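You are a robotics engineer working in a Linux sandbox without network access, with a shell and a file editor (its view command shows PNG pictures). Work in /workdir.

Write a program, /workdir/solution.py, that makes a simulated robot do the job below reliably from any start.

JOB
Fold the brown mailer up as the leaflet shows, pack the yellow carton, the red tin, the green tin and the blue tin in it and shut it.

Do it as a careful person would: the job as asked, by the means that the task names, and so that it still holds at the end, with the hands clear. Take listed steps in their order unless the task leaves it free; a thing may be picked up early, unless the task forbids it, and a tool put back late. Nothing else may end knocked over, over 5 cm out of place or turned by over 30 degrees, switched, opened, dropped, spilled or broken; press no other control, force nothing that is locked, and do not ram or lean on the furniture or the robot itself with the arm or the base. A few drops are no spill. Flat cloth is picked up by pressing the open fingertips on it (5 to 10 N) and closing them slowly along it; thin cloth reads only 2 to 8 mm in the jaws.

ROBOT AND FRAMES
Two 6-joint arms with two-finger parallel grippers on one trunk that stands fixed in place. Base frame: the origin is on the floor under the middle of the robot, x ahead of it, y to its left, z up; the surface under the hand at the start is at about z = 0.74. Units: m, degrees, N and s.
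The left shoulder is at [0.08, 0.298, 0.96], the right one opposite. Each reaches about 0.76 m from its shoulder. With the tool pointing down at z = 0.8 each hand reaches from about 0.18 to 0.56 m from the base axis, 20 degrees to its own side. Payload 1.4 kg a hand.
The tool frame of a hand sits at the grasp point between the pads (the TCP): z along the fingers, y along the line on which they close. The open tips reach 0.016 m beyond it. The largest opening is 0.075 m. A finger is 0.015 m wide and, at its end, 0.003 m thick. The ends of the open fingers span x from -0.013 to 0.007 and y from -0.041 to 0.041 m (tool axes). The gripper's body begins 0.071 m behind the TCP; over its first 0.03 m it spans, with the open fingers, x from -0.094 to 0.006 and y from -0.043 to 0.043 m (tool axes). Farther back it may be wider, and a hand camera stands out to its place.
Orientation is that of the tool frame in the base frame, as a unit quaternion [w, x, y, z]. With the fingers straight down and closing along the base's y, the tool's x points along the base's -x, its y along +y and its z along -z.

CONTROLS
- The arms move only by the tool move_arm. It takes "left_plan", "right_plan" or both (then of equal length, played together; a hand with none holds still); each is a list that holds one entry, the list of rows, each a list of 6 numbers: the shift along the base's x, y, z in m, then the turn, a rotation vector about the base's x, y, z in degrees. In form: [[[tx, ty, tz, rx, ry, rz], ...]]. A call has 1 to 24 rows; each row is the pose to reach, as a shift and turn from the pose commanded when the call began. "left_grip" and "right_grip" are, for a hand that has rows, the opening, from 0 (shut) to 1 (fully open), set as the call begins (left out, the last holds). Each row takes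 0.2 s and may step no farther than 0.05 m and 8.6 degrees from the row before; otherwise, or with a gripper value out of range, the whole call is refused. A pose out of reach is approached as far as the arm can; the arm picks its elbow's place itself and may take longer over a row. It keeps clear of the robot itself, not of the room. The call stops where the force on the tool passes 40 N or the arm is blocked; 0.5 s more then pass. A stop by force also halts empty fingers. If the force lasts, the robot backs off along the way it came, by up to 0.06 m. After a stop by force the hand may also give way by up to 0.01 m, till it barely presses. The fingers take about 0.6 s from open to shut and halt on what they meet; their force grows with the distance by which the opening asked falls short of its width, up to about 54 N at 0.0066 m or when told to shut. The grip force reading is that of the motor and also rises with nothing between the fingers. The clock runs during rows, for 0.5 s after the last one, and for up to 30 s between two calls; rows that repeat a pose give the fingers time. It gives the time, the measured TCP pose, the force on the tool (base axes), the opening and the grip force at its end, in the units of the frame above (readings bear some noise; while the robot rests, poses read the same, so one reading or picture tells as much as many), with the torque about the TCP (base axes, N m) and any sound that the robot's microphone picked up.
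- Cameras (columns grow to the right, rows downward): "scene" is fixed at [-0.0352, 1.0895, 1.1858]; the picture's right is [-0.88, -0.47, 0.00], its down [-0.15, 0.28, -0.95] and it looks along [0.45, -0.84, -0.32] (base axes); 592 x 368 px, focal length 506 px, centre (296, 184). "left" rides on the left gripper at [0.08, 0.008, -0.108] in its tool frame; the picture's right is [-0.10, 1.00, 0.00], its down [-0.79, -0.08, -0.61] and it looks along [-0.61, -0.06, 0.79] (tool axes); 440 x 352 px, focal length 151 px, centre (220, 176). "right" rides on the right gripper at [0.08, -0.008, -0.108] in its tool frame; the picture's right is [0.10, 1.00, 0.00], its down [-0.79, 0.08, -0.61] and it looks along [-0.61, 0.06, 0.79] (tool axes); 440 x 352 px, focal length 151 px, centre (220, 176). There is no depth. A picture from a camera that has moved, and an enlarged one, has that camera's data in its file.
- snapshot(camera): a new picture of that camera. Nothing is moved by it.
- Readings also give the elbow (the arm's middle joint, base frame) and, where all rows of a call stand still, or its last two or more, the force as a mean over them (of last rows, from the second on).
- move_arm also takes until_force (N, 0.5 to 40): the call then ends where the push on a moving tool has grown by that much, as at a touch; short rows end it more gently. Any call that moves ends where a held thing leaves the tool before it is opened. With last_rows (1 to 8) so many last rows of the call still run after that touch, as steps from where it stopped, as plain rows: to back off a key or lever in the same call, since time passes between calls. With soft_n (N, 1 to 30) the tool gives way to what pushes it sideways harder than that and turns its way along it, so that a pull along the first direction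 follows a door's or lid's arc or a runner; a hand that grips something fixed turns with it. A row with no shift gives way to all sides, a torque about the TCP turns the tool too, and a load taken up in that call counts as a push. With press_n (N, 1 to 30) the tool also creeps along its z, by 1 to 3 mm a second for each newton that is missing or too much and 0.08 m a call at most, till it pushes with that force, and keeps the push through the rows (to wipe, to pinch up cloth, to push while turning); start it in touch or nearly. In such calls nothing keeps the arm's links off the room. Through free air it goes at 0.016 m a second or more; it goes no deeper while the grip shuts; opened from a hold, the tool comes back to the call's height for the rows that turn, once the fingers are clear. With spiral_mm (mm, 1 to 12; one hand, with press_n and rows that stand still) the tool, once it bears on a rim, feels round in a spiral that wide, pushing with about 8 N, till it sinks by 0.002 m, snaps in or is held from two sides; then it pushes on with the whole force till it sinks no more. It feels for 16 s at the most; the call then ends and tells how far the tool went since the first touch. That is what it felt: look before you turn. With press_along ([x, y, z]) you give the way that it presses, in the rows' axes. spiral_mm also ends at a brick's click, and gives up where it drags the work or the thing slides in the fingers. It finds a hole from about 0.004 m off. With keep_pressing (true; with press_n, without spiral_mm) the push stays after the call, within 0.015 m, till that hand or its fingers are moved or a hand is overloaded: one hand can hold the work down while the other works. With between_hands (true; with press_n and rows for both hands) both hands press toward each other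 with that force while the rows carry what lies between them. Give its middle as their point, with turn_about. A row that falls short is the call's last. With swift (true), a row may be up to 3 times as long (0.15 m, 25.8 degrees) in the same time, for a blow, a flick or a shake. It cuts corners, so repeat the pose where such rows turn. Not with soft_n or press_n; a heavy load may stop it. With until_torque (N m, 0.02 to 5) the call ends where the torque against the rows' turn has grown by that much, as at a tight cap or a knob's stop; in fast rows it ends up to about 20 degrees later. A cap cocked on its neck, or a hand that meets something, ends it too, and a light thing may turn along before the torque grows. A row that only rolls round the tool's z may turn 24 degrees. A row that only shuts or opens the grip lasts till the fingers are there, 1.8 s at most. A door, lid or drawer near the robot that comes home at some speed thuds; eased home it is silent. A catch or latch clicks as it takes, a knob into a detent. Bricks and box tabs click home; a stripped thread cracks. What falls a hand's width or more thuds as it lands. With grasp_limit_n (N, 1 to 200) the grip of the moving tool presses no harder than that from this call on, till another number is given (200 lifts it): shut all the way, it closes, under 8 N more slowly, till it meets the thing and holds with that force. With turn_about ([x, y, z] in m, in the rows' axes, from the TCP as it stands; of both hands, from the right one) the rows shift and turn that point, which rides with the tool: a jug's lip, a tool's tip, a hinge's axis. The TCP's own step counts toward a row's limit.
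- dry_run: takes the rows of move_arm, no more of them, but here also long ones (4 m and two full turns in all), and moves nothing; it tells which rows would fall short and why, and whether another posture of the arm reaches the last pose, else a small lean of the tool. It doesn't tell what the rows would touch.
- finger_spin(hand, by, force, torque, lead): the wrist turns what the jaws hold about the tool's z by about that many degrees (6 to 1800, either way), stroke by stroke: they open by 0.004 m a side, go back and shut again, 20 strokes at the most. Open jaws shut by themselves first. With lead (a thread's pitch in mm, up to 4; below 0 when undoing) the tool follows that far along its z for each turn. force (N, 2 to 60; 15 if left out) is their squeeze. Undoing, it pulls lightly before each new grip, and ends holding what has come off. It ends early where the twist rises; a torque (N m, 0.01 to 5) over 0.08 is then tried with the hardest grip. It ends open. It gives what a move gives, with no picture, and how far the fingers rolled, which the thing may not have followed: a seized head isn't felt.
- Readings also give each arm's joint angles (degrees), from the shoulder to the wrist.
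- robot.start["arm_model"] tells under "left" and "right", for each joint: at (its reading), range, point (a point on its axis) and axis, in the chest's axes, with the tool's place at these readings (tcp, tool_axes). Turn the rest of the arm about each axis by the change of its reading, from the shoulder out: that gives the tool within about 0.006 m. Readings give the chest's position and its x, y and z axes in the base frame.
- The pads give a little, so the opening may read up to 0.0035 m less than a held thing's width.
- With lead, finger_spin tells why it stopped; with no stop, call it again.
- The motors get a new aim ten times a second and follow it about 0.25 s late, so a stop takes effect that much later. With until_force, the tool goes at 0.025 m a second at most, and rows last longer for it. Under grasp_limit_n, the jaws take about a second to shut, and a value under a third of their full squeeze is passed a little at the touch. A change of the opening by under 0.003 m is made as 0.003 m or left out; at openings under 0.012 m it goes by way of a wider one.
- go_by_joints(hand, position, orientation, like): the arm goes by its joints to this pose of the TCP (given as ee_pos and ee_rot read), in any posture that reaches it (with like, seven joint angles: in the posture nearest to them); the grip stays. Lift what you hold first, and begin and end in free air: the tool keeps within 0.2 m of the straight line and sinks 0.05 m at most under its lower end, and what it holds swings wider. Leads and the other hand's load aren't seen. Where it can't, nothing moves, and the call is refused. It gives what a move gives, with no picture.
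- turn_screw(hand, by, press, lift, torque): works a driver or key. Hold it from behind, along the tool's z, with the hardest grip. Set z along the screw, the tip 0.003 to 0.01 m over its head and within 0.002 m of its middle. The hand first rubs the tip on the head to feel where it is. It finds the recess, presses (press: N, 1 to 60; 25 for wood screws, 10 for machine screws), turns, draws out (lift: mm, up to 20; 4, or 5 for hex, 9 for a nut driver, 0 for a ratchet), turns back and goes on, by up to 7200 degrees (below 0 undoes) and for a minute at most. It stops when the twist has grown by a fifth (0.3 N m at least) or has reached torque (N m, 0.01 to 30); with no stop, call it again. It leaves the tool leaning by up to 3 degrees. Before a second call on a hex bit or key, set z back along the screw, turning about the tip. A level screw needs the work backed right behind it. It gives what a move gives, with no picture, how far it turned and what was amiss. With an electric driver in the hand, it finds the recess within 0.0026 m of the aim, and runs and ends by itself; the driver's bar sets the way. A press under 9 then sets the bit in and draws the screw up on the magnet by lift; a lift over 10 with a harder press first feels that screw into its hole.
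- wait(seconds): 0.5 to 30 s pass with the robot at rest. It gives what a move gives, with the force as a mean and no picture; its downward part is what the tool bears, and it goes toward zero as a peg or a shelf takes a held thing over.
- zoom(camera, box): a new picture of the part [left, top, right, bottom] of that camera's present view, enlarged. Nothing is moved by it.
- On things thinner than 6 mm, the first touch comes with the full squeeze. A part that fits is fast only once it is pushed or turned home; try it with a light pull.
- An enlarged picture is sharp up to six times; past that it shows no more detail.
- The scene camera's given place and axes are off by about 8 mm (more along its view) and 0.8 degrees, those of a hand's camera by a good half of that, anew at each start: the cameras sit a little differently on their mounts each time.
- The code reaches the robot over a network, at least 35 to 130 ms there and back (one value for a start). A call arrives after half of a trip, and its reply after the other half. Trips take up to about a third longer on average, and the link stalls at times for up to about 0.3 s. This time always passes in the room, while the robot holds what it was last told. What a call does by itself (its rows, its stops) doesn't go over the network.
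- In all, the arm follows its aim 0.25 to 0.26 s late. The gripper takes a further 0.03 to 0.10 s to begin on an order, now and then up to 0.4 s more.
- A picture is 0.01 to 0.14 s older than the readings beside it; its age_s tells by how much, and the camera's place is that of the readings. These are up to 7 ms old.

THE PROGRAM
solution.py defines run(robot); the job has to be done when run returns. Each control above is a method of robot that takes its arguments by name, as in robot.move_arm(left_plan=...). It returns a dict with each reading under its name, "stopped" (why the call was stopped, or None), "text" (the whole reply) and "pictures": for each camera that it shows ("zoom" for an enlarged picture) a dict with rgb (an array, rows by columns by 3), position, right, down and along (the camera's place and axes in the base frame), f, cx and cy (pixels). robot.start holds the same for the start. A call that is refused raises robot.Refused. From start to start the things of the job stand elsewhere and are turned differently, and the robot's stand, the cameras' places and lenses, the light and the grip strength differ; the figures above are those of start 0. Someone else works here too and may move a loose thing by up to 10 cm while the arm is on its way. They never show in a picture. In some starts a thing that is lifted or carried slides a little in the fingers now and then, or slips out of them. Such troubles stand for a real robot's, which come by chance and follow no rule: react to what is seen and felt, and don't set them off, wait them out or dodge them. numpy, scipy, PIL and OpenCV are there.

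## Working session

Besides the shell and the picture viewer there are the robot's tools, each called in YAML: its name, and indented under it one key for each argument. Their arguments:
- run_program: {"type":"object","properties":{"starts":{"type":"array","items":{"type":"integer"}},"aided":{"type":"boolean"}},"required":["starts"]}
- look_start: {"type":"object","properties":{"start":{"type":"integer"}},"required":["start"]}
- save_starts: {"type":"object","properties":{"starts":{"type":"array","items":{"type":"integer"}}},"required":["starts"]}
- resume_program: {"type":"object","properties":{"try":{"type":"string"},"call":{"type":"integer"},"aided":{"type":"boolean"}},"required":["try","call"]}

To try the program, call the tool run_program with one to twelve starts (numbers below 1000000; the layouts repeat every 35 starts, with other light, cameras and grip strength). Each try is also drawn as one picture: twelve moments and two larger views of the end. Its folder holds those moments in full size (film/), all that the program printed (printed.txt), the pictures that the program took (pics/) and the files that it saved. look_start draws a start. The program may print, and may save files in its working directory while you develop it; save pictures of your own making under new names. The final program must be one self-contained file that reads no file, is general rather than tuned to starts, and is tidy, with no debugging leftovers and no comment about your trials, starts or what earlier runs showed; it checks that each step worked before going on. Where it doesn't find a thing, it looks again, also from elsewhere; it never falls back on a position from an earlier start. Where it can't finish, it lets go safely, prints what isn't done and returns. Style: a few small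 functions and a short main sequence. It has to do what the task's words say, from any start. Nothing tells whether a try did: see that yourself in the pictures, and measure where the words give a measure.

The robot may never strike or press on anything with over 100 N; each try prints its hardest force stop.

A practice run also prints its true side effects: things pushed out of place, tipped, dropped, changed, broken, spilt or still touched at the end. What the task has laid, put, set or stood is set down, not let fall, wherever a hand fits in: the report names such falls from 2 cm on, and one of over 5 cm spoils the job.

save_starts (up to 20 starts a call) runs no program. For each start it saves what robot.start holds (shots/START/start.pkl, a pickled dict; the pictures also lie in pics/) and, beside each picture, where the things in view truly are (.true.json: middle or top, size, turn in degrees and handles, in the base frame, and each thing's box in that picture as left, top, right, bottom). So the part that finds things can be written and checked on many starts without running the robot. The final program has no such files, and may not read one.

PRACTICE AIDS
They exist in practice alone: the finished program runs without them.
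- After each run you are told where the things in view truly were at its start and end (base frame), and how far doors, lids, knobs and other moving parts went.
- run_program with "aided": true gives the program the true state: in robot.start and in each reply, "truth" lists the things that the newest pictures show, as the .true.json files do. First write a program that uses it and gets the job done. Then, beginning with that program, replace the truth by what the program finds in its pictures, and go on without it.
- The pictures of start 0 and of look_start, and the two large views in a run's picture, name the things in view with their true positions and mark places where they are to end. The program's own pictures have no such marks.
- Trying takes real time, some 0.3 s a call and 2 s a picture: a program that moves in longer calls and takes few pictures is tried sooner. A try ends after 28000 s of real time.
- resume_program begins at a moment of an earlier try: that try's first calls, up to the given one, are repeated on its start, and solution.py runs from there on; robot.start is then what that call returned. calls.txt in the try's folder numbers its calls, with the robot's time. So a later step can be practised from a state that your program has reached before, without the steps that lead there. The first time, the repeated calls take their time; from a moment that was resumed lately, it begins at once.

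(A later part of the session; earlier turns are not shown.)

```bash
cd /workdir && cat src/70_strokes.py src/80_folding.py
```

```text
# ---------------------------------------------------------------- planning strokes

def touch(R, point, normal, tip=TIP):
    """Tool poses that lay the fingertips on a surface at this point; the normal points to the fingers' side."""
    return pose(point + (np.abs(normal @ R) @ TIP_HALF)[..., None] * normal - R @ tip, R)


def choices(*families):
    """Every mix of some families of values, with its cost; a family maps values to costs."""
    for mix in itertools.product(*[family.items() for family in families]):
        yield *[value for value, _ in mix], sum(cost for _, cost in mix)


def near(best, step, count, cost):
    """A family of values round the best one, which cost more with each step."""
    return {best + i * step: abs(i) * cost for i in range(-count, count + 1)}


class Stroke:
    """A way of one tool, with the shape that the mailer has at each of its poses."""

    def __init__(self, arm, tools, shapes, gaps, score):
        self.arm, self.tools, self.shapes, self.gaps, self.score = arm, tools, shapes, gaps, score
        self.place = shapes[0].place

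    def balls(self):
        balls = [coarse(self.arm.balls(q, gap)) for q, gap in zip(self.arm.joints_for(self.tools), self.gaps)]
        return [np.concatenate(part) for part in zip(*balls)]

    def follow(self, mailer):
        """Go along with a small shift of the mailer."""
        if not within(self.place, mailer.place, 0.01, 4):
            raise Failed('the mailer keeps moving')
        self.tools, self.place = mailer.place @ inv(self.place) @ self.tools, mailer.place


def rank(cell, arm, ways, shapes, gap=0, touched=(), ignored=(), beside=None, count=1, depth=0.03):
    """The best of these ways (pairs of cost and poses): within reach, with room all round, and cheap.

    The last `depth` of the fingers may meet the touched panels. beside holds balls to keep clear of.
    """
    if not ways:
        return []
    cost, tools = (np.array(column) for column in zip(*ways))
    joints, gap = arm.joints_for(tools), np.broadcast_to(gap, len(shapes))
    reach = joint_room(joints).min(1) - np.maximum(np.abs(np.diff(joints, axis=1)).max((1, 2), initial=0) - 90, 0)
    cost = cost + np.maximum(15 - reach, 0) * 0.5 + cell.random.uniform(0, cell.variety, len(cost))
    order, strokes = [i for i in np.argsort(cost, kind='stable') if reach[i] > 3], []
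    others = [name for name in PANELS if name not in touched and name not in ignored]
    for first in range(0, len(order), 40):
        keep = np.array(order[first:first + 40])
        if len(strokes) >= count and strokes[count - 1].score > 12 - cost[keep[0]]:
            break
        room = np.full(len(keep), 0.012)
        for step in np.argsort(np.arange(len(shapes)) % 3, kind='stable'):
            centres, radii = balls = arm.balls(joints[keep, step], gap[step])
            back = np.r_[np.tile(TIP[2] - FINGER[:, 2], 2), np.ones(len(radii) - 2 * len(FINGER))]
            gaps = [cell.fixed_gaps(balls), (centres[..., 2] - TABLE - radii)[:, back > 0.03].min(1) * 2,
                    (shapes[step].clearance(centres[:, back > depth], touched) - radii[back > depth]).min(1),
                    (shapes[step].clearance(centres, others) - radii).min(1)]
            if beside is not None:
                gaps.append((ball_gaps(coarse(balls), beside) - 0.014) / 2)
            room = np.min([room] + gaps, 0)
            keep, room = keep[room > 0], room[room > 0]
            if not len(keep):
                break
        strokes += [Stroke(arm, tools[i], shapes, gap, left * 1000 - cost[i]) for i, left in zip(keep, room)]
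        strokes.sort(key=lambda stroke: -stroke.score)
    return strokes[:count]


def chain(cell, arm, steps, shapes, **rules):
    """The best ways that take one of the poses of each step (pairs of cost and pose), with little change and room between them."""
    chains, totals, last = [[]], np.zeros(1), None
    for ways, shape in zip(steps, shapes):
        options = rank(cell, arm, [(cost, [tool]) for cost, tool in ways], [shape], count=len(ways), **rules)
        if not options:
            return []
        joints, scores = arm.joints_for(np.array([option.tools[0] for option in options])), [option.score for option in options]
        changes = np.zeros((len(joints), 1, 6)) if last is None else last - joints[:, None]
        table = totals + np.array(scores)[:, None] - np.abs(changes).max(-1) / 5 - 1000 * (np.abs(changes).max(-1) > 28)
        rows, best = np.arange(len(table))[:, None], np.argsort(-table, 1)[:, :3]
        centres, radii = arm.balls(joints[:, None] + changes[rows, best] / 2, 0)
        table = table[rows, best] - 1000 * (shape.clearance(centres[:, :, radii > 0.012]) < radii[radii > 0.012]).any(-1)
        chains = [chains[i] + [option] for i, option in zip(best[rows[:, 0], table.argmax(1)], options)]
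        totals, last = table.max(1), joints
    return [Stroke(arm, np.array([step.tools[0] for step in chains[i]]), shapes, chains[i][0].gaps.repeat(len(shapes)),
                   min(step.score for step in chains[i])) for i in np.argsort(-totals)[:3] if totals[i] > -500]


def flat_panels(shapes):
    return [name for name in PANELS if all(shape.frames[name][2, 2] > 0.995 for shape in shapes)]


def side_turn(arm, lean, pitch):
    """The hand leaning to its own side of the mailer, and pitched toward the robot, with the jaws across the side wall."""
    return rot(Y, -pitch) @ leaning(lean, arm.side * 90, 90 - 90 * arm.side)


def side_choices():
    return choices(near(0, 0.0125, 2, 1.5), {0: 0, 7: 1, 14: 2, 21: 3.5, 28: 5})


# ---------------------------------------------------------------- holding and sliding the mailer

def approach(cell, stroke, way=None):
    """Come to just short of a stroke's first pose, along the fingers or this way, and see that the mailer is still there."""
    arm, way = stroke.arm, -stroke.tools[0][:3, 2] if way is None else way
    stops = moved(stroke.tools[0], np.array([[0.012], [0.02], [0.03]]) * way)
    joints = arm.joints_for(stops)
    free = (joint_room(joints) > 0) & (cell.fixed_gaps(arm.balls(joints)) > 0)
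    cell.travel(arm, stops[free[1:].sum()], stroke.gaps[0])
    if not cell.other(arm).push.any() and not cell.look():
        raise Failed('the mailer is not where it was')
    stroke.follow(cell.mailer)
    cell.follow(arm, [moved(stroke.tools[0], 0.008 * way)], rest=1)
    cell.settle(arm)


def press_down(cell, arm, tool, force):
    """From just above, press the fingertips down at this pose. Returns how much higher they rest."""
    arm.push = -2 * Z
    cell.follow(arm, [moved(tool, -0.001 * Z)], pace=0.004, rest=1)
    arm.push = -7 * Z
    cell.follow(arm, [tool], rest=1)
    higher = arm.tip[2] - apply(tool, TIP)[2]
    for share in (0.6, 1):
        arm.push = -max(share * force, 7) * Z
        cell.follow(arm, [moved(tool, higher * Z)], rest=1)
    return higher


def let_go(cell, arm, way, gap=None):
    """Stop pushing, open to this gap, and draw the hand away."""
    arm.slacken()
    if gap is not None:
        cell.follow(arm, [arm.aim], grip=gap, rest=3, grasp_limit_n=200)
    cell.follow(arm, [arm.aim, moved(arm.aim, way)], pace=0.015)


def withdraw(cell, arm):
    let_go(cell, arm, -0.05 * arm.tool[:3, 2], min(arm.gap + 0.02, FULL_GAP) if arm.gap > 0.001 else None)


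class Press:
    """A hold with the open fingertips on the flat card, at some mix of these places; the first ones are the best."""

    def __init__(self, us, vs):
        self.spots = {(u, v): 100 * (abs(u - us[0]) + abs(v - vs[0])) for u in us for v in vs}

    def ways(self, cell, arm, shapes, beside):
        turns, flat = list(choices(near(0, 15, 12, 0), near(0, 12, 3, 1.5))), flat_panels(shapes)
        R, costs = np.array([rot(Z, spin) @ rot(Y, pitch) @ DOWN for spin, pitch, _ in turns]), np.array([cost for *_, cost in turns])
        place, back, holds = shapes[0].place, pose(-np.r_[np.zeros(len(shapes)), 0.04, 0.08][:, None] * Z), []
        for gap in (FULL_GAP, 0.045):
            ways = []
            for (u, v), extra in self.spots.items():
                tips = [u, v, 0] + np.array([1, -1])[:, None, None] * R[:, :, 1] * (gap / 2 + 0.002)
                borne = np.any([(PANELS[name].beyond(tips) < -0.005).all(0) for name in flat], 0) & cell.borne(apply(place, tips)).all(0)
                ways += [(cost + extra + 70 * (FULL_GAP - gap), place @ tool @ back)
                         for cost, tool in zip(costs[borne], touch(R[borne], np.array([u, v, CARD]), Z))]
            holds += rank(cell, arm, ways, shapes + shapes[:1] * 2, gap, flat, beside=beside, depth=0.02)
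        return holds

    def take(self, cell, hold):
        approach(cell, hold, Z)
        press_down(cell, hold.arm, hold.tools[0], 23)

    def leave(self, cell, arm):
        let_go(cell, arm, -0.08 * arm.tool[:3, 2])


class Pinch:
    """A hold with a finished side wall, or else the front wall, between the jaws."""

    def ways(self, cell, arm, shapes, beside=None):
        grips = [(cost, side_turn(arm, 0, pitch), (along, arm.side * 0.0998, 0.014)) for along, pitch, cost in side_choices()]
        grips += [(cost + 5, rot(X, -arm.side * tilt) @ rot(Z, spin) @ DOWN, (-0.0645, arm.side * along, 0.028 + abs(tilt) / 5000))
                  for along, tilt, spin, cost in choices(near(0.035, 0.015, 2, 0.5), near(10, 10, 4, 0.5), {90: 0, -90: 0})]
        shapes = shapes[:1] + shapes + shapes[-1:]
        places = np.array([shape.frames['back'] for shape in shapes]) @ inv(Mailer(np.eye(4), {'back': 90}).frames['back'])
        places = moved(places, np.r_[0.061, [0] * (len(shapes) - 2), 0.061][:, None] * Z)
        return rank(cell, arm, [(cost, places @ touch(R, np.array(point), Z)) for cost, R, point in grips], shapes, 0.026,
                    ignored=[arm.name + ' back ear'], beside=beside)

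    def take(self, cell, hold):
        approach(cell, hold, Z)
        arm, astride = hold.arm, hold.tools[1:2]
        cell.follow(arm, astride, rest=1)
        cell.settle(arm)
        cell.follow(arm, astride, grip=0, rest=4, grasp_limit_n=50)
        arm.push = -12 * Z
        cell.follow(arm, hold.tools[2:3], pace=0.003, rest=1)
        cell.mailer = cell.mailer.folded({'back': 90})
        cell.look()

    def leave(self, cell, arm):
        let_go(cell, arm, 0.075 * Z, 0.03)


class EarPress:
    """A hold with an open fingertip on top of each ear of a side: closing them draws both end walls upright."""

    def ways(self, cell, arm, shapes, beside=None):
        mailer, ears = shapes[0], [f'{arm.name} {end} ear' for end in ('front', 'back')]
        tops = apply(inv(mailer.place), [mailer.point(name, sign * 0.029, 0.034) for name, sign in zip(ears, (-1, 1))])
        spot, rises = [tops[:, 0].mean() / 2, tops[:, 1].mean(), tops[:, 2].max()], np.r_[np.zeros(len(shapes)), 0.04][:, None] * Z
        ways = [(cost, moved(mailer.place @ touch(rot(Z, spin) @ rot(Y, pitch) @ rot(X, roll) @ DOWN, np.array(spot), Z), rises))
                for spin, pitch, roll, cost in choices({90: 0, -90: 0}, near(0, 7, 3, 1.5), near(0, 3, 1, 3))]
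        return rank(cell, arm, ways, shapes + shapes[:1], FULL_GAP, ears, beside=beside, depth=0.02)

    def take(self, cell, hold):
        approach(cell, hold, Z)
        arm = hold.arm
        press_down(cell, arm, hold.tools[0], 12)
        for gap, force in ((0.058, 16), (0.042, 20)):
            arm.push = -force * Z
            cell.follow(arm, [moved(arm.aim, -0.002 * Z)], grip=gap, rest=5, grasp_limit_n=8)

    def leave(self, cell, arm):
        let_go(cell, arm, 0.04 * Z)
        cell.follow(arm, [arm.aim], grip=FULL_GAP, grasp_limit_n=200)


def drag_ways(cell, shapes):
    """A way for each hand to draw the blank through these shapes with its fingertips on a side panel."""
    strokes = []
    for arm in cell.arms.values():
        ways = [(cost, [shape.place @ touch(leaning(lean, toward, spin), np.array([u, v * arm.side, CARD]), Z) for shape in shapes])
                for u, v, lean, toward, spin, cost in choices(near(0, 0.04, 1, 2), near(0.135, 0.06, 1, 2), {0: 0, 15: 3},
                                                              near(0, 90, 2, 0), near(0, 30, 5, 0))]
        ways = [(cost, tools) for cost, tools in ways if cell.borne(np.array(tools)[:, :3, 3]).all()]
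        strokes += rank(cell, arm, ways, shapes, touched=flat_panels(shapes), beside=strokes[0].balls() if strokes else None, depth=0.02)
    return strokes * (len(strokes) == 2)


def drag(cell, strokes):
    cell.park(strokes[1].arm)
    for stroke in strokes:
        cell.travel(stroke.arm, moved(stroke.tools[0], 0.03 * Z), 0)
    for stroke in strokes:
        approach(cell, stroke, Z)
        stroke.tools = moved(stroke.tools, press_down(cell, stroke.arm, stroke.tools[0], 9) * Z)
    for stroke in strokes:
        way = unit(apply(stroke.tools[-1], TIP) - apply(stroke.tools[-3], TIP))
        stroke.arm.push, stroke.tools[-1] = -9 * Z + 3 * way, moved(stroke.tools[-1], 0.004 * way)
    for steps in ([1, 2], [3, 4], [5, 6], [6]):
        cell.follow_both({stroke.arm: stroke.tools[steps] for stroke in strokes})
        for stroke in strokes:
            cell.make_up(stroke.arm, [1, 1, 0, 1, 1, 1])
    for arm in cell.arms.values():
        arm.slacken()
    cell.follow_both({arm: [arm.aim, moved(arm.aim, 0.05 * Z)] for arm in cell.arms.values()}, pace=0.015)


def pull_ways(cell, shapes):
    """The best way for a hand to draw the box through these shapes by a wall."""
    return sorted([way for arm in cell.arms.values() for way in Pinch().ways(cell, arm, shapes[:1] + shapes)], key=lambda way: way.score)[-1:]


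def pull(cell, strokes):
    hold, = strokes
    cell.park(cell.other(hold.arm))
    Pinch().take(cell, hold)
    hold.arm.push = -3 * Z
    cell.follow(hold.arm, hold.tools[3:-1], rest=1)
    Pinch().leave(cell, hold.arm)


# ---------------------------------------------------------------- the strokes that fold the walls

def pry_ways(cell, arm, name, width, alongs, best):
    """Ways to pinch a flat panel between its edge and the card behind its crease, and to roll it up."""
    mailer, strokes = cell.mailer.folded({name: 0}), []
    out, axis = mailer.way(name, PANELS[name].out), mailer.way(name, PANELS[name].axis)
    for roll in (50, 42, 36, 30):
        rolls, ways = np.linspace(-1.5, roll, 5), []
        for along, lean, sign, cost in choices(alongs, near(0, 8, 5, 2), {1: 0, -1: 0}):
            point = mailer.point(name, along, width - 0.069, CARD / 2)
            start = touch(rot(out, lean) @ axes(-Z, np.cross(sign * out, -Z)), point, Z, TIP - sign * 0.0355 * Y)
            if cell.borne(point + FULL_GAP * out):
                ways.append((cost + abs(best - roll) / 2, [turn_about(point, axis, a) @ start for a in rolls]))
        shapes = [mailer.folded({name: max(a, 0) * 1.1}) for a in rolls]
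        strokes += rank(cell, arm, ways, shapes, FULL_GAP, list(PANELS), depth=0.02)
    return strokes


def pry_up(cell, stroke, force):
    """Give a flat panel a lasting bend, so that a finger fits under it."""
    approach(cell, stroke, Z)
    arm, roll = stroke.arm, offset(*stroke.tools[[0, -1]])[3:]
    out = unit(np.cross(Z, roll))
    inward = -np.sign(stroke.tools[0][:3, 1] @ out) * Y
    press_down(cell, arm, stroke.tools[0], force)
    start, arm.lead, arm.push_at = arm.tool, np.zeros(6), TIP + 0.02 * inward
    cell.follow(arm, [start], rest=1)
    cell.follow(arm, [start], grip=0.05, rest=5, grasp_limit_n=0.65 * force)
    start, gap, arm.push = arm.tool, arm.gap, -24 * Z
    pivot = apply(start, TIP + gap / 2 * inward)
    for share in (0.25, 0.5, 0.75, 1, 0.5):
        R, arm.push_at = rot(roll, share * np.linalg.norm(roll)) @ start[:3, :3], TIP + arm.gap / 2 * inward
        cell.follow(arm, [pose(pivot + (gap - arm.gap) / 2 * out - R @ arm.push_at, R)], pace=0.006)
    arm.slacken()
    cell.follow(arm, [arm.aim, moved(arm.aim, 0.002 * Z)], grip=FULL_GAP, rest=2, grasp_limit_n=200)
    let_go(cell, arm, -0.04 * arm.tool[:3, 2])


def lay_on(shape, name, turn, along, out):
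    """The pose in which the shut fingers touch a panel's outer face, with their tips as near as may be to this point."""
    normal = -shape.way(name, Z)
    tool = touch(shape.place[:3, :3] @ turn, shape.point(name, along, out, -CARD / 2), normal)
    balls = hand_balls(0)[:2 * len(FINGER)]
    local = apply(inv(shape.frames[name]) @ tool, balls[:, :3])
    return moved(tool, normal * (local[:, 2] + balls[:, 3])[PANELS[name].beyond(local) < 0.001].max(initial=0))


def skim(mailer, turn, u, v):
    """The pose with the fingertips just clear of the table at this place."""
    return touch(mailer.place[:3, :3] @ turn, apply(mailer.place, [u, v, 0.003]), Z)


def front_wall_ways(cell, arm):
    """Ways to slip the shut fingers under the front wall's edge, and to carry it up and over."""
    mailer, rest = cell.mailer, cell.mailer.angles['front']
    bends = [rest, rest, *np.linspace(rest + 10, 130, 7), 143, 154]
    shapes = [mailer.folded({'front': bend}) for bend in bends]
    edge = apply(inv(mailer.place), mailer.point('front', 0, 0.0646))[0]
    ways = []
    for along, lean, turned, spin, cost in choices(near(arm.side * 0.045, 0.03, 1, 1), near(52, 6, 2, 2.5), near(0, 12, 3, 1.5),
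                                                   {0: 0, 180: 0}):
        turns = [leaning(np.interp(bend, (60, 138), (lean, 35)), 180 + turned, spin) for bend in bends]
        path = [lay_on(shape, 'front', turn, along, 0.0646 - min(bend / 2000, 0.018)) for shape, turn, bend in zip(shapes, turns, bends)]
        entry = ([skim(mailer, turns[0], edge + u, along) for u in (-0.008, min(rest / 2500, 0.012))] if rest < 45
                 else [moved(path[0], mailer.way('front', -air * Z)) for air in (0.012, 0.004)])
        ways.append((cost, entry + path[2:]))
    return rank(cell, arm, ways, shapes, touched=['front'], depth=0.075, count=3)


def lid_lift_ways(cell, arm):
    """Ways to slip the shut fingers under a wing from the side, up to its root, and to lift the lid by it."""
    mailer, side = cell.mailer, arm.side
    shapes = [mailer.folded({'back': bend, 'lid': 0.15 * bend}) for bend in (0, 0, 0, 15, 35, 60, 88)]
    ways = []
    for lean, turned, cost in choices(near(55, 5, 1, 2), near(0, 12, 2, 1.5)):
        turn = leaning(lean, side * (90 + turned), 90 - 90 * side)
        entry = [skim(mailer, turn, 0.195, side * v) for v in (0.156, 0.12, 0.088)]
        ways.append((cost, entry + [moved(entry[2], shape.point('lid', 0, 0.0664) - shapes[0].point('lid', 0, 0.0664))
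                                    for shape in shapes[3:]]))
    return rank(cell, arm, ways, shapes, touched=['lid', 'back'], ignored=[arm.name + ' wing'], count=3)


def back_wall_ways(cell, arm):
    """Ways to bring the shut fingers behind the half-raised lid from the side, and to fold the back wall far over."""
    mailer, side, rest = cell.mailer, arm.side, cell.mailer.angles['back']
    bends = [rest, rest, *np.linspace(rest + 8, 154, 8)]
    shapes = [mailer.folded({'back': bend, 'lid': 4 if bend > rest else min(mailer.angles['lid'], 0)}) for bend in bends]
    ways = []
    for lean, toward, spin, cost in choices(near(52, 6, 1, 0), near(65, 15, 3, 0), near(0, 30, 6, 0)):
        path = [lay_on(shape, 'lid', leaning(np.interp(bend, (90, 154), (lean, 28)), side * toward, spin), side * 0.073, 0.018)
                for shape, bend in zip(shapes, bends)]
        aside = [moved(path[0], mailer.way('lid', [0, side * v, -0.008])) for v in (0.05, 0)]
        ways.append((cost, aside + path[2:]))
    return rank(cell, arm, ways, shapes, touched=['lid', 'back', arm.name + ' wing'], count=3, depth=0.04)


def ear_ways(cell, arm, end, far):
    """Ways to push an ear round its crease with the shut fingertips, low down and from the side."""
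    mailer, name, sign = cell.mailer, f'{arm.name} {end} ear', -1 if end == 'front' else 1
    rest = mailer.angles[name]
    bends = [rest - 11, rest, *np.linspace(rest + 20, far, int((far - rest) / 26) + 1)]
    shapes, steps = [mailer.folded({name: bend}) for bend in bends], []
    for shape, bend in zip(shapes, bends):
        best, ways = np.interp(bend, (0, 140), (58, 105)), []
        for lean, toward, spin, cost in choices(near(46, 8, 2, 0.7), near(best, 13, 2, 0.7), near(0, 20, 9, 0)):
            tool = lay_on(shape, name, leaning(lean, arm.side * (90 - sign * (90 - toward)), spin), -sign * 0.019, 0.04)
            air = -apply(inv(shape.frames[name]) @ tool, TIP)[2]
            ways.append((cost + (500 if bend < 50 else 150) * max(air - 0.008, 0), tool))
        steps.append(ways)
    return chain(cell, arm, steps, shapes[1:2] + shapes[1:], touched=[name], depth=0.06)


def upright_ways(cell, arm):
    return EarPress().ways(cell, arm, [cell.mailer])


def draw_upright(cell, hold):
    EarPress().take(cell, hold)
    cell.robot.wait(seconds=20)
    EarPress().leave(cell, hold.arm)


def sweep(cell, stroke, free, back, most=0.5, way=None, lag=0.03, seconds=9):
    """Play a stroke whose first poses meet no load, stay at its end while the crease sets, and go some poses back."""
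    approach(cell, stroke, way)
    arm, tools = stroke.arm, stroke.tools
    cell.follow(arm, tools[:free], pace=0.006)
    cell.shove(arm, [*tools[free:], tools[-1]], most, lag)
    cell.robot.wait(seconds=seconds)
    arm.slacken()
    cell.follow(arm, tools[::-1][1:back + 1])
    let_go(cell, arm, -0.06 * arm.tool[:3, 2])


def flap_ways(cell, arm, name, points, far, rest):
    """Ways to pinch a wing or the tuck at one of these points of the blank, to turn it to the far angles, and back to rest."""
    mailer = cell.mailer
    shapes = [mailer] + [mailer.folded({hinge: np.interp(step, (0, 4, 6), (mailer.angles[hinge], far[hinge], rest[hinge])) for hinge in far})
                         for step in range(7)]
    ways = []
    for (u, v), slant, sign, cost in choices(points, near(45, 15, 4, 0.5), {1: 0, -1: 0}):
        z = rot(Z, slant * arm.side) @ -X
        R = axes(z, np.cross(sign * Z, z))
        grip = pose([u, v * arm.side, CARD / 2] - R @ TIP, R)
        ways.append((cost, [mailer.frames[name] @ grip @ pose(-0.037 * Z)] + [shape.frames[name] @ grip for shape in shapes[1:]]))
    return rank(cell, arm, ways, shapes, [0.03, 0.03] + [0.003] * 6, ignored=[name], count=4)


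def turn_flap(cell, stroke):
    approach(cell, stroke)
    arm, tools = stroke.arm, stroke.tools
    cell.follow(arm, tools[1:2], rest=1)
    cell.follow(arm, tools[1:2], grip=0, rest=4, grasp_limit_n=40)
    cell.shove(arm, tools[2:6], 0.5)
    cell.robot.wait(seconds=8)
    cell.shove(arm, tools[6:], 0.5)
    let_go(cell, arm, -0.05 * arm.tool[:3, 2], 0.03)


# Raising a side, step by step: the angles of its outer, top and inner creases, how far from the inner crease the
# fingertips touch, the hand's lean, and its push (N). The fingers let it spring back once, to set on near the crease.
RAISE = [(4, 2, 38, 0.036, 54, 0), (13, 6, 46, 0.036, 54, 0), (26, 9, 48, 0.037, 52, 0), (48, 8, 40, 0.04, 48, 0), (72, 6, 32, 0.043, 44, 0),
         (28, 2, 22, 0.009, 54, 0), (58, 4, 24, 0.009, 44, 0), (80, 5, 28, 0.009, 35, 0), (90, 8, 36, 0.009, 30, 4),
         (90, 25, 38, 0.009, 26, 10), (90, 50, 40, 0.009, 20, 14), (90, 75, 42, 0.009, 14, 14), (90, 90, 45, 0.009, 10, 12)]
# Rolling it over with the jaws astride: the same, but with the air at the outer fingertip in place of a push.
ROLL = [(68, 62, 28, 0.044, 36, 0.014), (80, 60, 27, 0.044, 36, 0.001), (90, 60, 27, 0.044, 30, 0), (90, 72, 34, 0.044, 25, 0),
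        (90, 80, 42, 0.044, 21, 0), (90, 85, 52, 0.048, 16, 0), (90, 87, 63, 0.053, 10, 0), (90, 87, 74, 0.058, 2, 0),
        (90, 90, 90, 0.058, 0, 0)]


def side_angles(side, outer, top, inner):
    return {side + ' outer': outer, side + ' top': top, side + ' inner': inner}


def side_shape(mailer, side, outer, top, inner):
    ears = {f'{side} {end} ear': max(mailer.angles[f'{side} {end} ear'], outer) for end in ('front', 'back')}
    return mailer.folded(side_angles(side, outer, top, inner) | ears | {'back': 90})


def rank_side(cell, arm, ways, shapes, gaps=0):
    return rank(cell, arm, ways, shapes, gaps, [arm.name + ' inner'], depth=0.075, count=3,
                ignored=[f'{arm.name} {part}' for part in ('outer', 'top', 'front ear', 'back ear')])


def side_raise_ways(cell, arm):
    """Ways to slip the shut fingers under an inner wall, to raise the side, and to bend its narrow top over the ears."""
    mailer, name = cell.mailer, arm.name + ' inner'
    shapes = [side_shape(mailer, arm.name, *step[:3]) for step in RAISE]
    edge, ways = max(abs(apply(inv(mailer.place), mailer.point(name, 0, 0.0633))[1]), 0.23), []
    for along, pitch, cost in side_choices():
        turns = [side_turn(arm, step[4], pitch * (1 - step[4] / 54)) for step in RAISE]
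        ways.append((cost, [skim(mailer, turns[0], along, arm.side * (edge + v)) for v in (0.008, -0.012)]
                     + [lay_on(shape, name, turn, along, step[3]) for shape, turn, step in zip(shapes, turns, RAISE)]))
    return rank_side(cell, arm, ways, [mailer, mailer.folded({'back': 90})] + shapes)


def raise_side(cell, stroke):
    approach(cell, stroke, Z)
    arm, tools = stroke.arm, stroke.tools
    cell.follow(arm, tools[[0, 0, 1]], pace=0.006)
    for tool, shape, (*_, force) in zip(tools[2:], stroke.shapes[2:], RAISE):
        arm.push = force * shape.way(arm.name + ' inner', Z)
        cell.shove(arm, [tool], 0.6, rest=1)
    cell.robot.wait(seconds=5)
    arm.slacken()
    out = cell.mailer.way('base', arm.side * Y)
    cell.follow(arm, [moved(arm.aim, rise * Z + way * out) for rise, way in ((0, 0), (0.012, 0.01), (0.02, 0.04), (0.04, 0.06))])


def side_roll_ways(cell, arm):
    """Ways to roll a raised side's inner wall down with one finger while the other bears on the outer wall, and to squeeze."""
    mailer, inner, outer = cell.mailer, arm.name + ' inner', arm.name + ' outer'
    first = np.minimum([mailer.angles[name] for name in side_angles(arm.name, 0, 0, 0)], ROLL[0][:3])
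    shapes = [side_shape(mailer, arm.name, *step[:3]) for step in [first, *ROLL]]
    ways = []
    for along, pitch, cost in side_choices():
        path, gaps = [], []
        for shape, (*_, radius, lean, air) in zip(shapes, [(0.044, 38, 0.05), *ROLL]):
            R = mailer.place[:3, :3] @ side_turn(arm, lean, pitch)
            point, outward = shape.point(inner, along, radius, -CARD / 2), -shape.way(outer, Z)
            gap = (shape.point(outer, 0, 0, -CARD / 2 - air) - point) @ outward / abs(R[:, 1] @ outward)
            gaps.append(min(gap, FULL_GAP))
            path.append(pose(point - R @ (TIP - arm.side * gaps[-1] / 2 * Y), R))
        ways.append((cost, [moved(path[0], -0.008 * mailer.way(inner, Z))] + path[1:]))
    return rank_side(cell, arm, ways, shapes, gaps)


def squeeze_side(cell, stroke):
    """Squeeze a rolled side flat, rocking so that the tabs ride over the floor, and wipe them down into their slots."""
    arm, tool = stroke.arm, stroke.tools[-1]
    foot = apply(tool, TIP + arm.side * stroke.gaps[-1] / 2 * Y)
    for lean in (0, 9, -2, 8, -2, 7, -2, 6):
        if arm.gap > 0.0115:
            R = tool[:3, :3] @ rot(X, arm.side * lean)
            cell.follow(arm, [pose(foot - R @ (TIP + arm.side * (arm.gap / 2 - 0.002) * Y), R)], pace=0.004, grip=0, rest=3, grasp_limit_n=28)
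    cell.follow(arm, [tool], grip=0, rest=5, grasp_limit_n=40)
    if not 0.006 < arm.gap < 0.0105:
        return False
    cell.follow(arm, [tool], grip=arm.gap + 0.0005, rest=4, grasp_limit_n=200)
    arm.push = -10 * Z
    cell.follow(arm, [moved(tool, -0.004 * Z)], pace=0.002, rest=2)
    return True


def roll_side(cell, stroke):
    """Roll the side over and squeeze it, and then press on its ridge to send the tabs home."""
    approach(cell, stroke)
    arm, steps = stroke.arm, list(zip(stroke.tools, stroke.gaps))
    for tool, gap in steps[1:-1]:
        cell.shove(arm, [tool], 0.4, grip=gap, grasp_limit_n=15)
    if not squeeze_side(cell, stroke):
        for tool, gap in steps[-2:1:-1]:
            cell.follow(arm, [tool], grip=gap, grasp_limit_n=200)
        raise Failed('the side does not lie flat')
    let_go(cell, arm, 0.08 * Z, 0.03)
    along = apply(inv(stroke.place) @ stroke.tools[-1], TIP)[0]
    for across in (0.098, 0.095):
        ridge = touch(stroke.tools[-1][:3, :3], apply(stroke.place, [along, arm.side * across, 0.068]), Z)
        cell.follow(arm, [moved(ridge, 0.015 * Z)], grip=0, rest=4)
        cell.settle(arm)
        press_down(cell, arm, ridge, 24)
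        let_go(cell, arm, 0.02 * Z)
```

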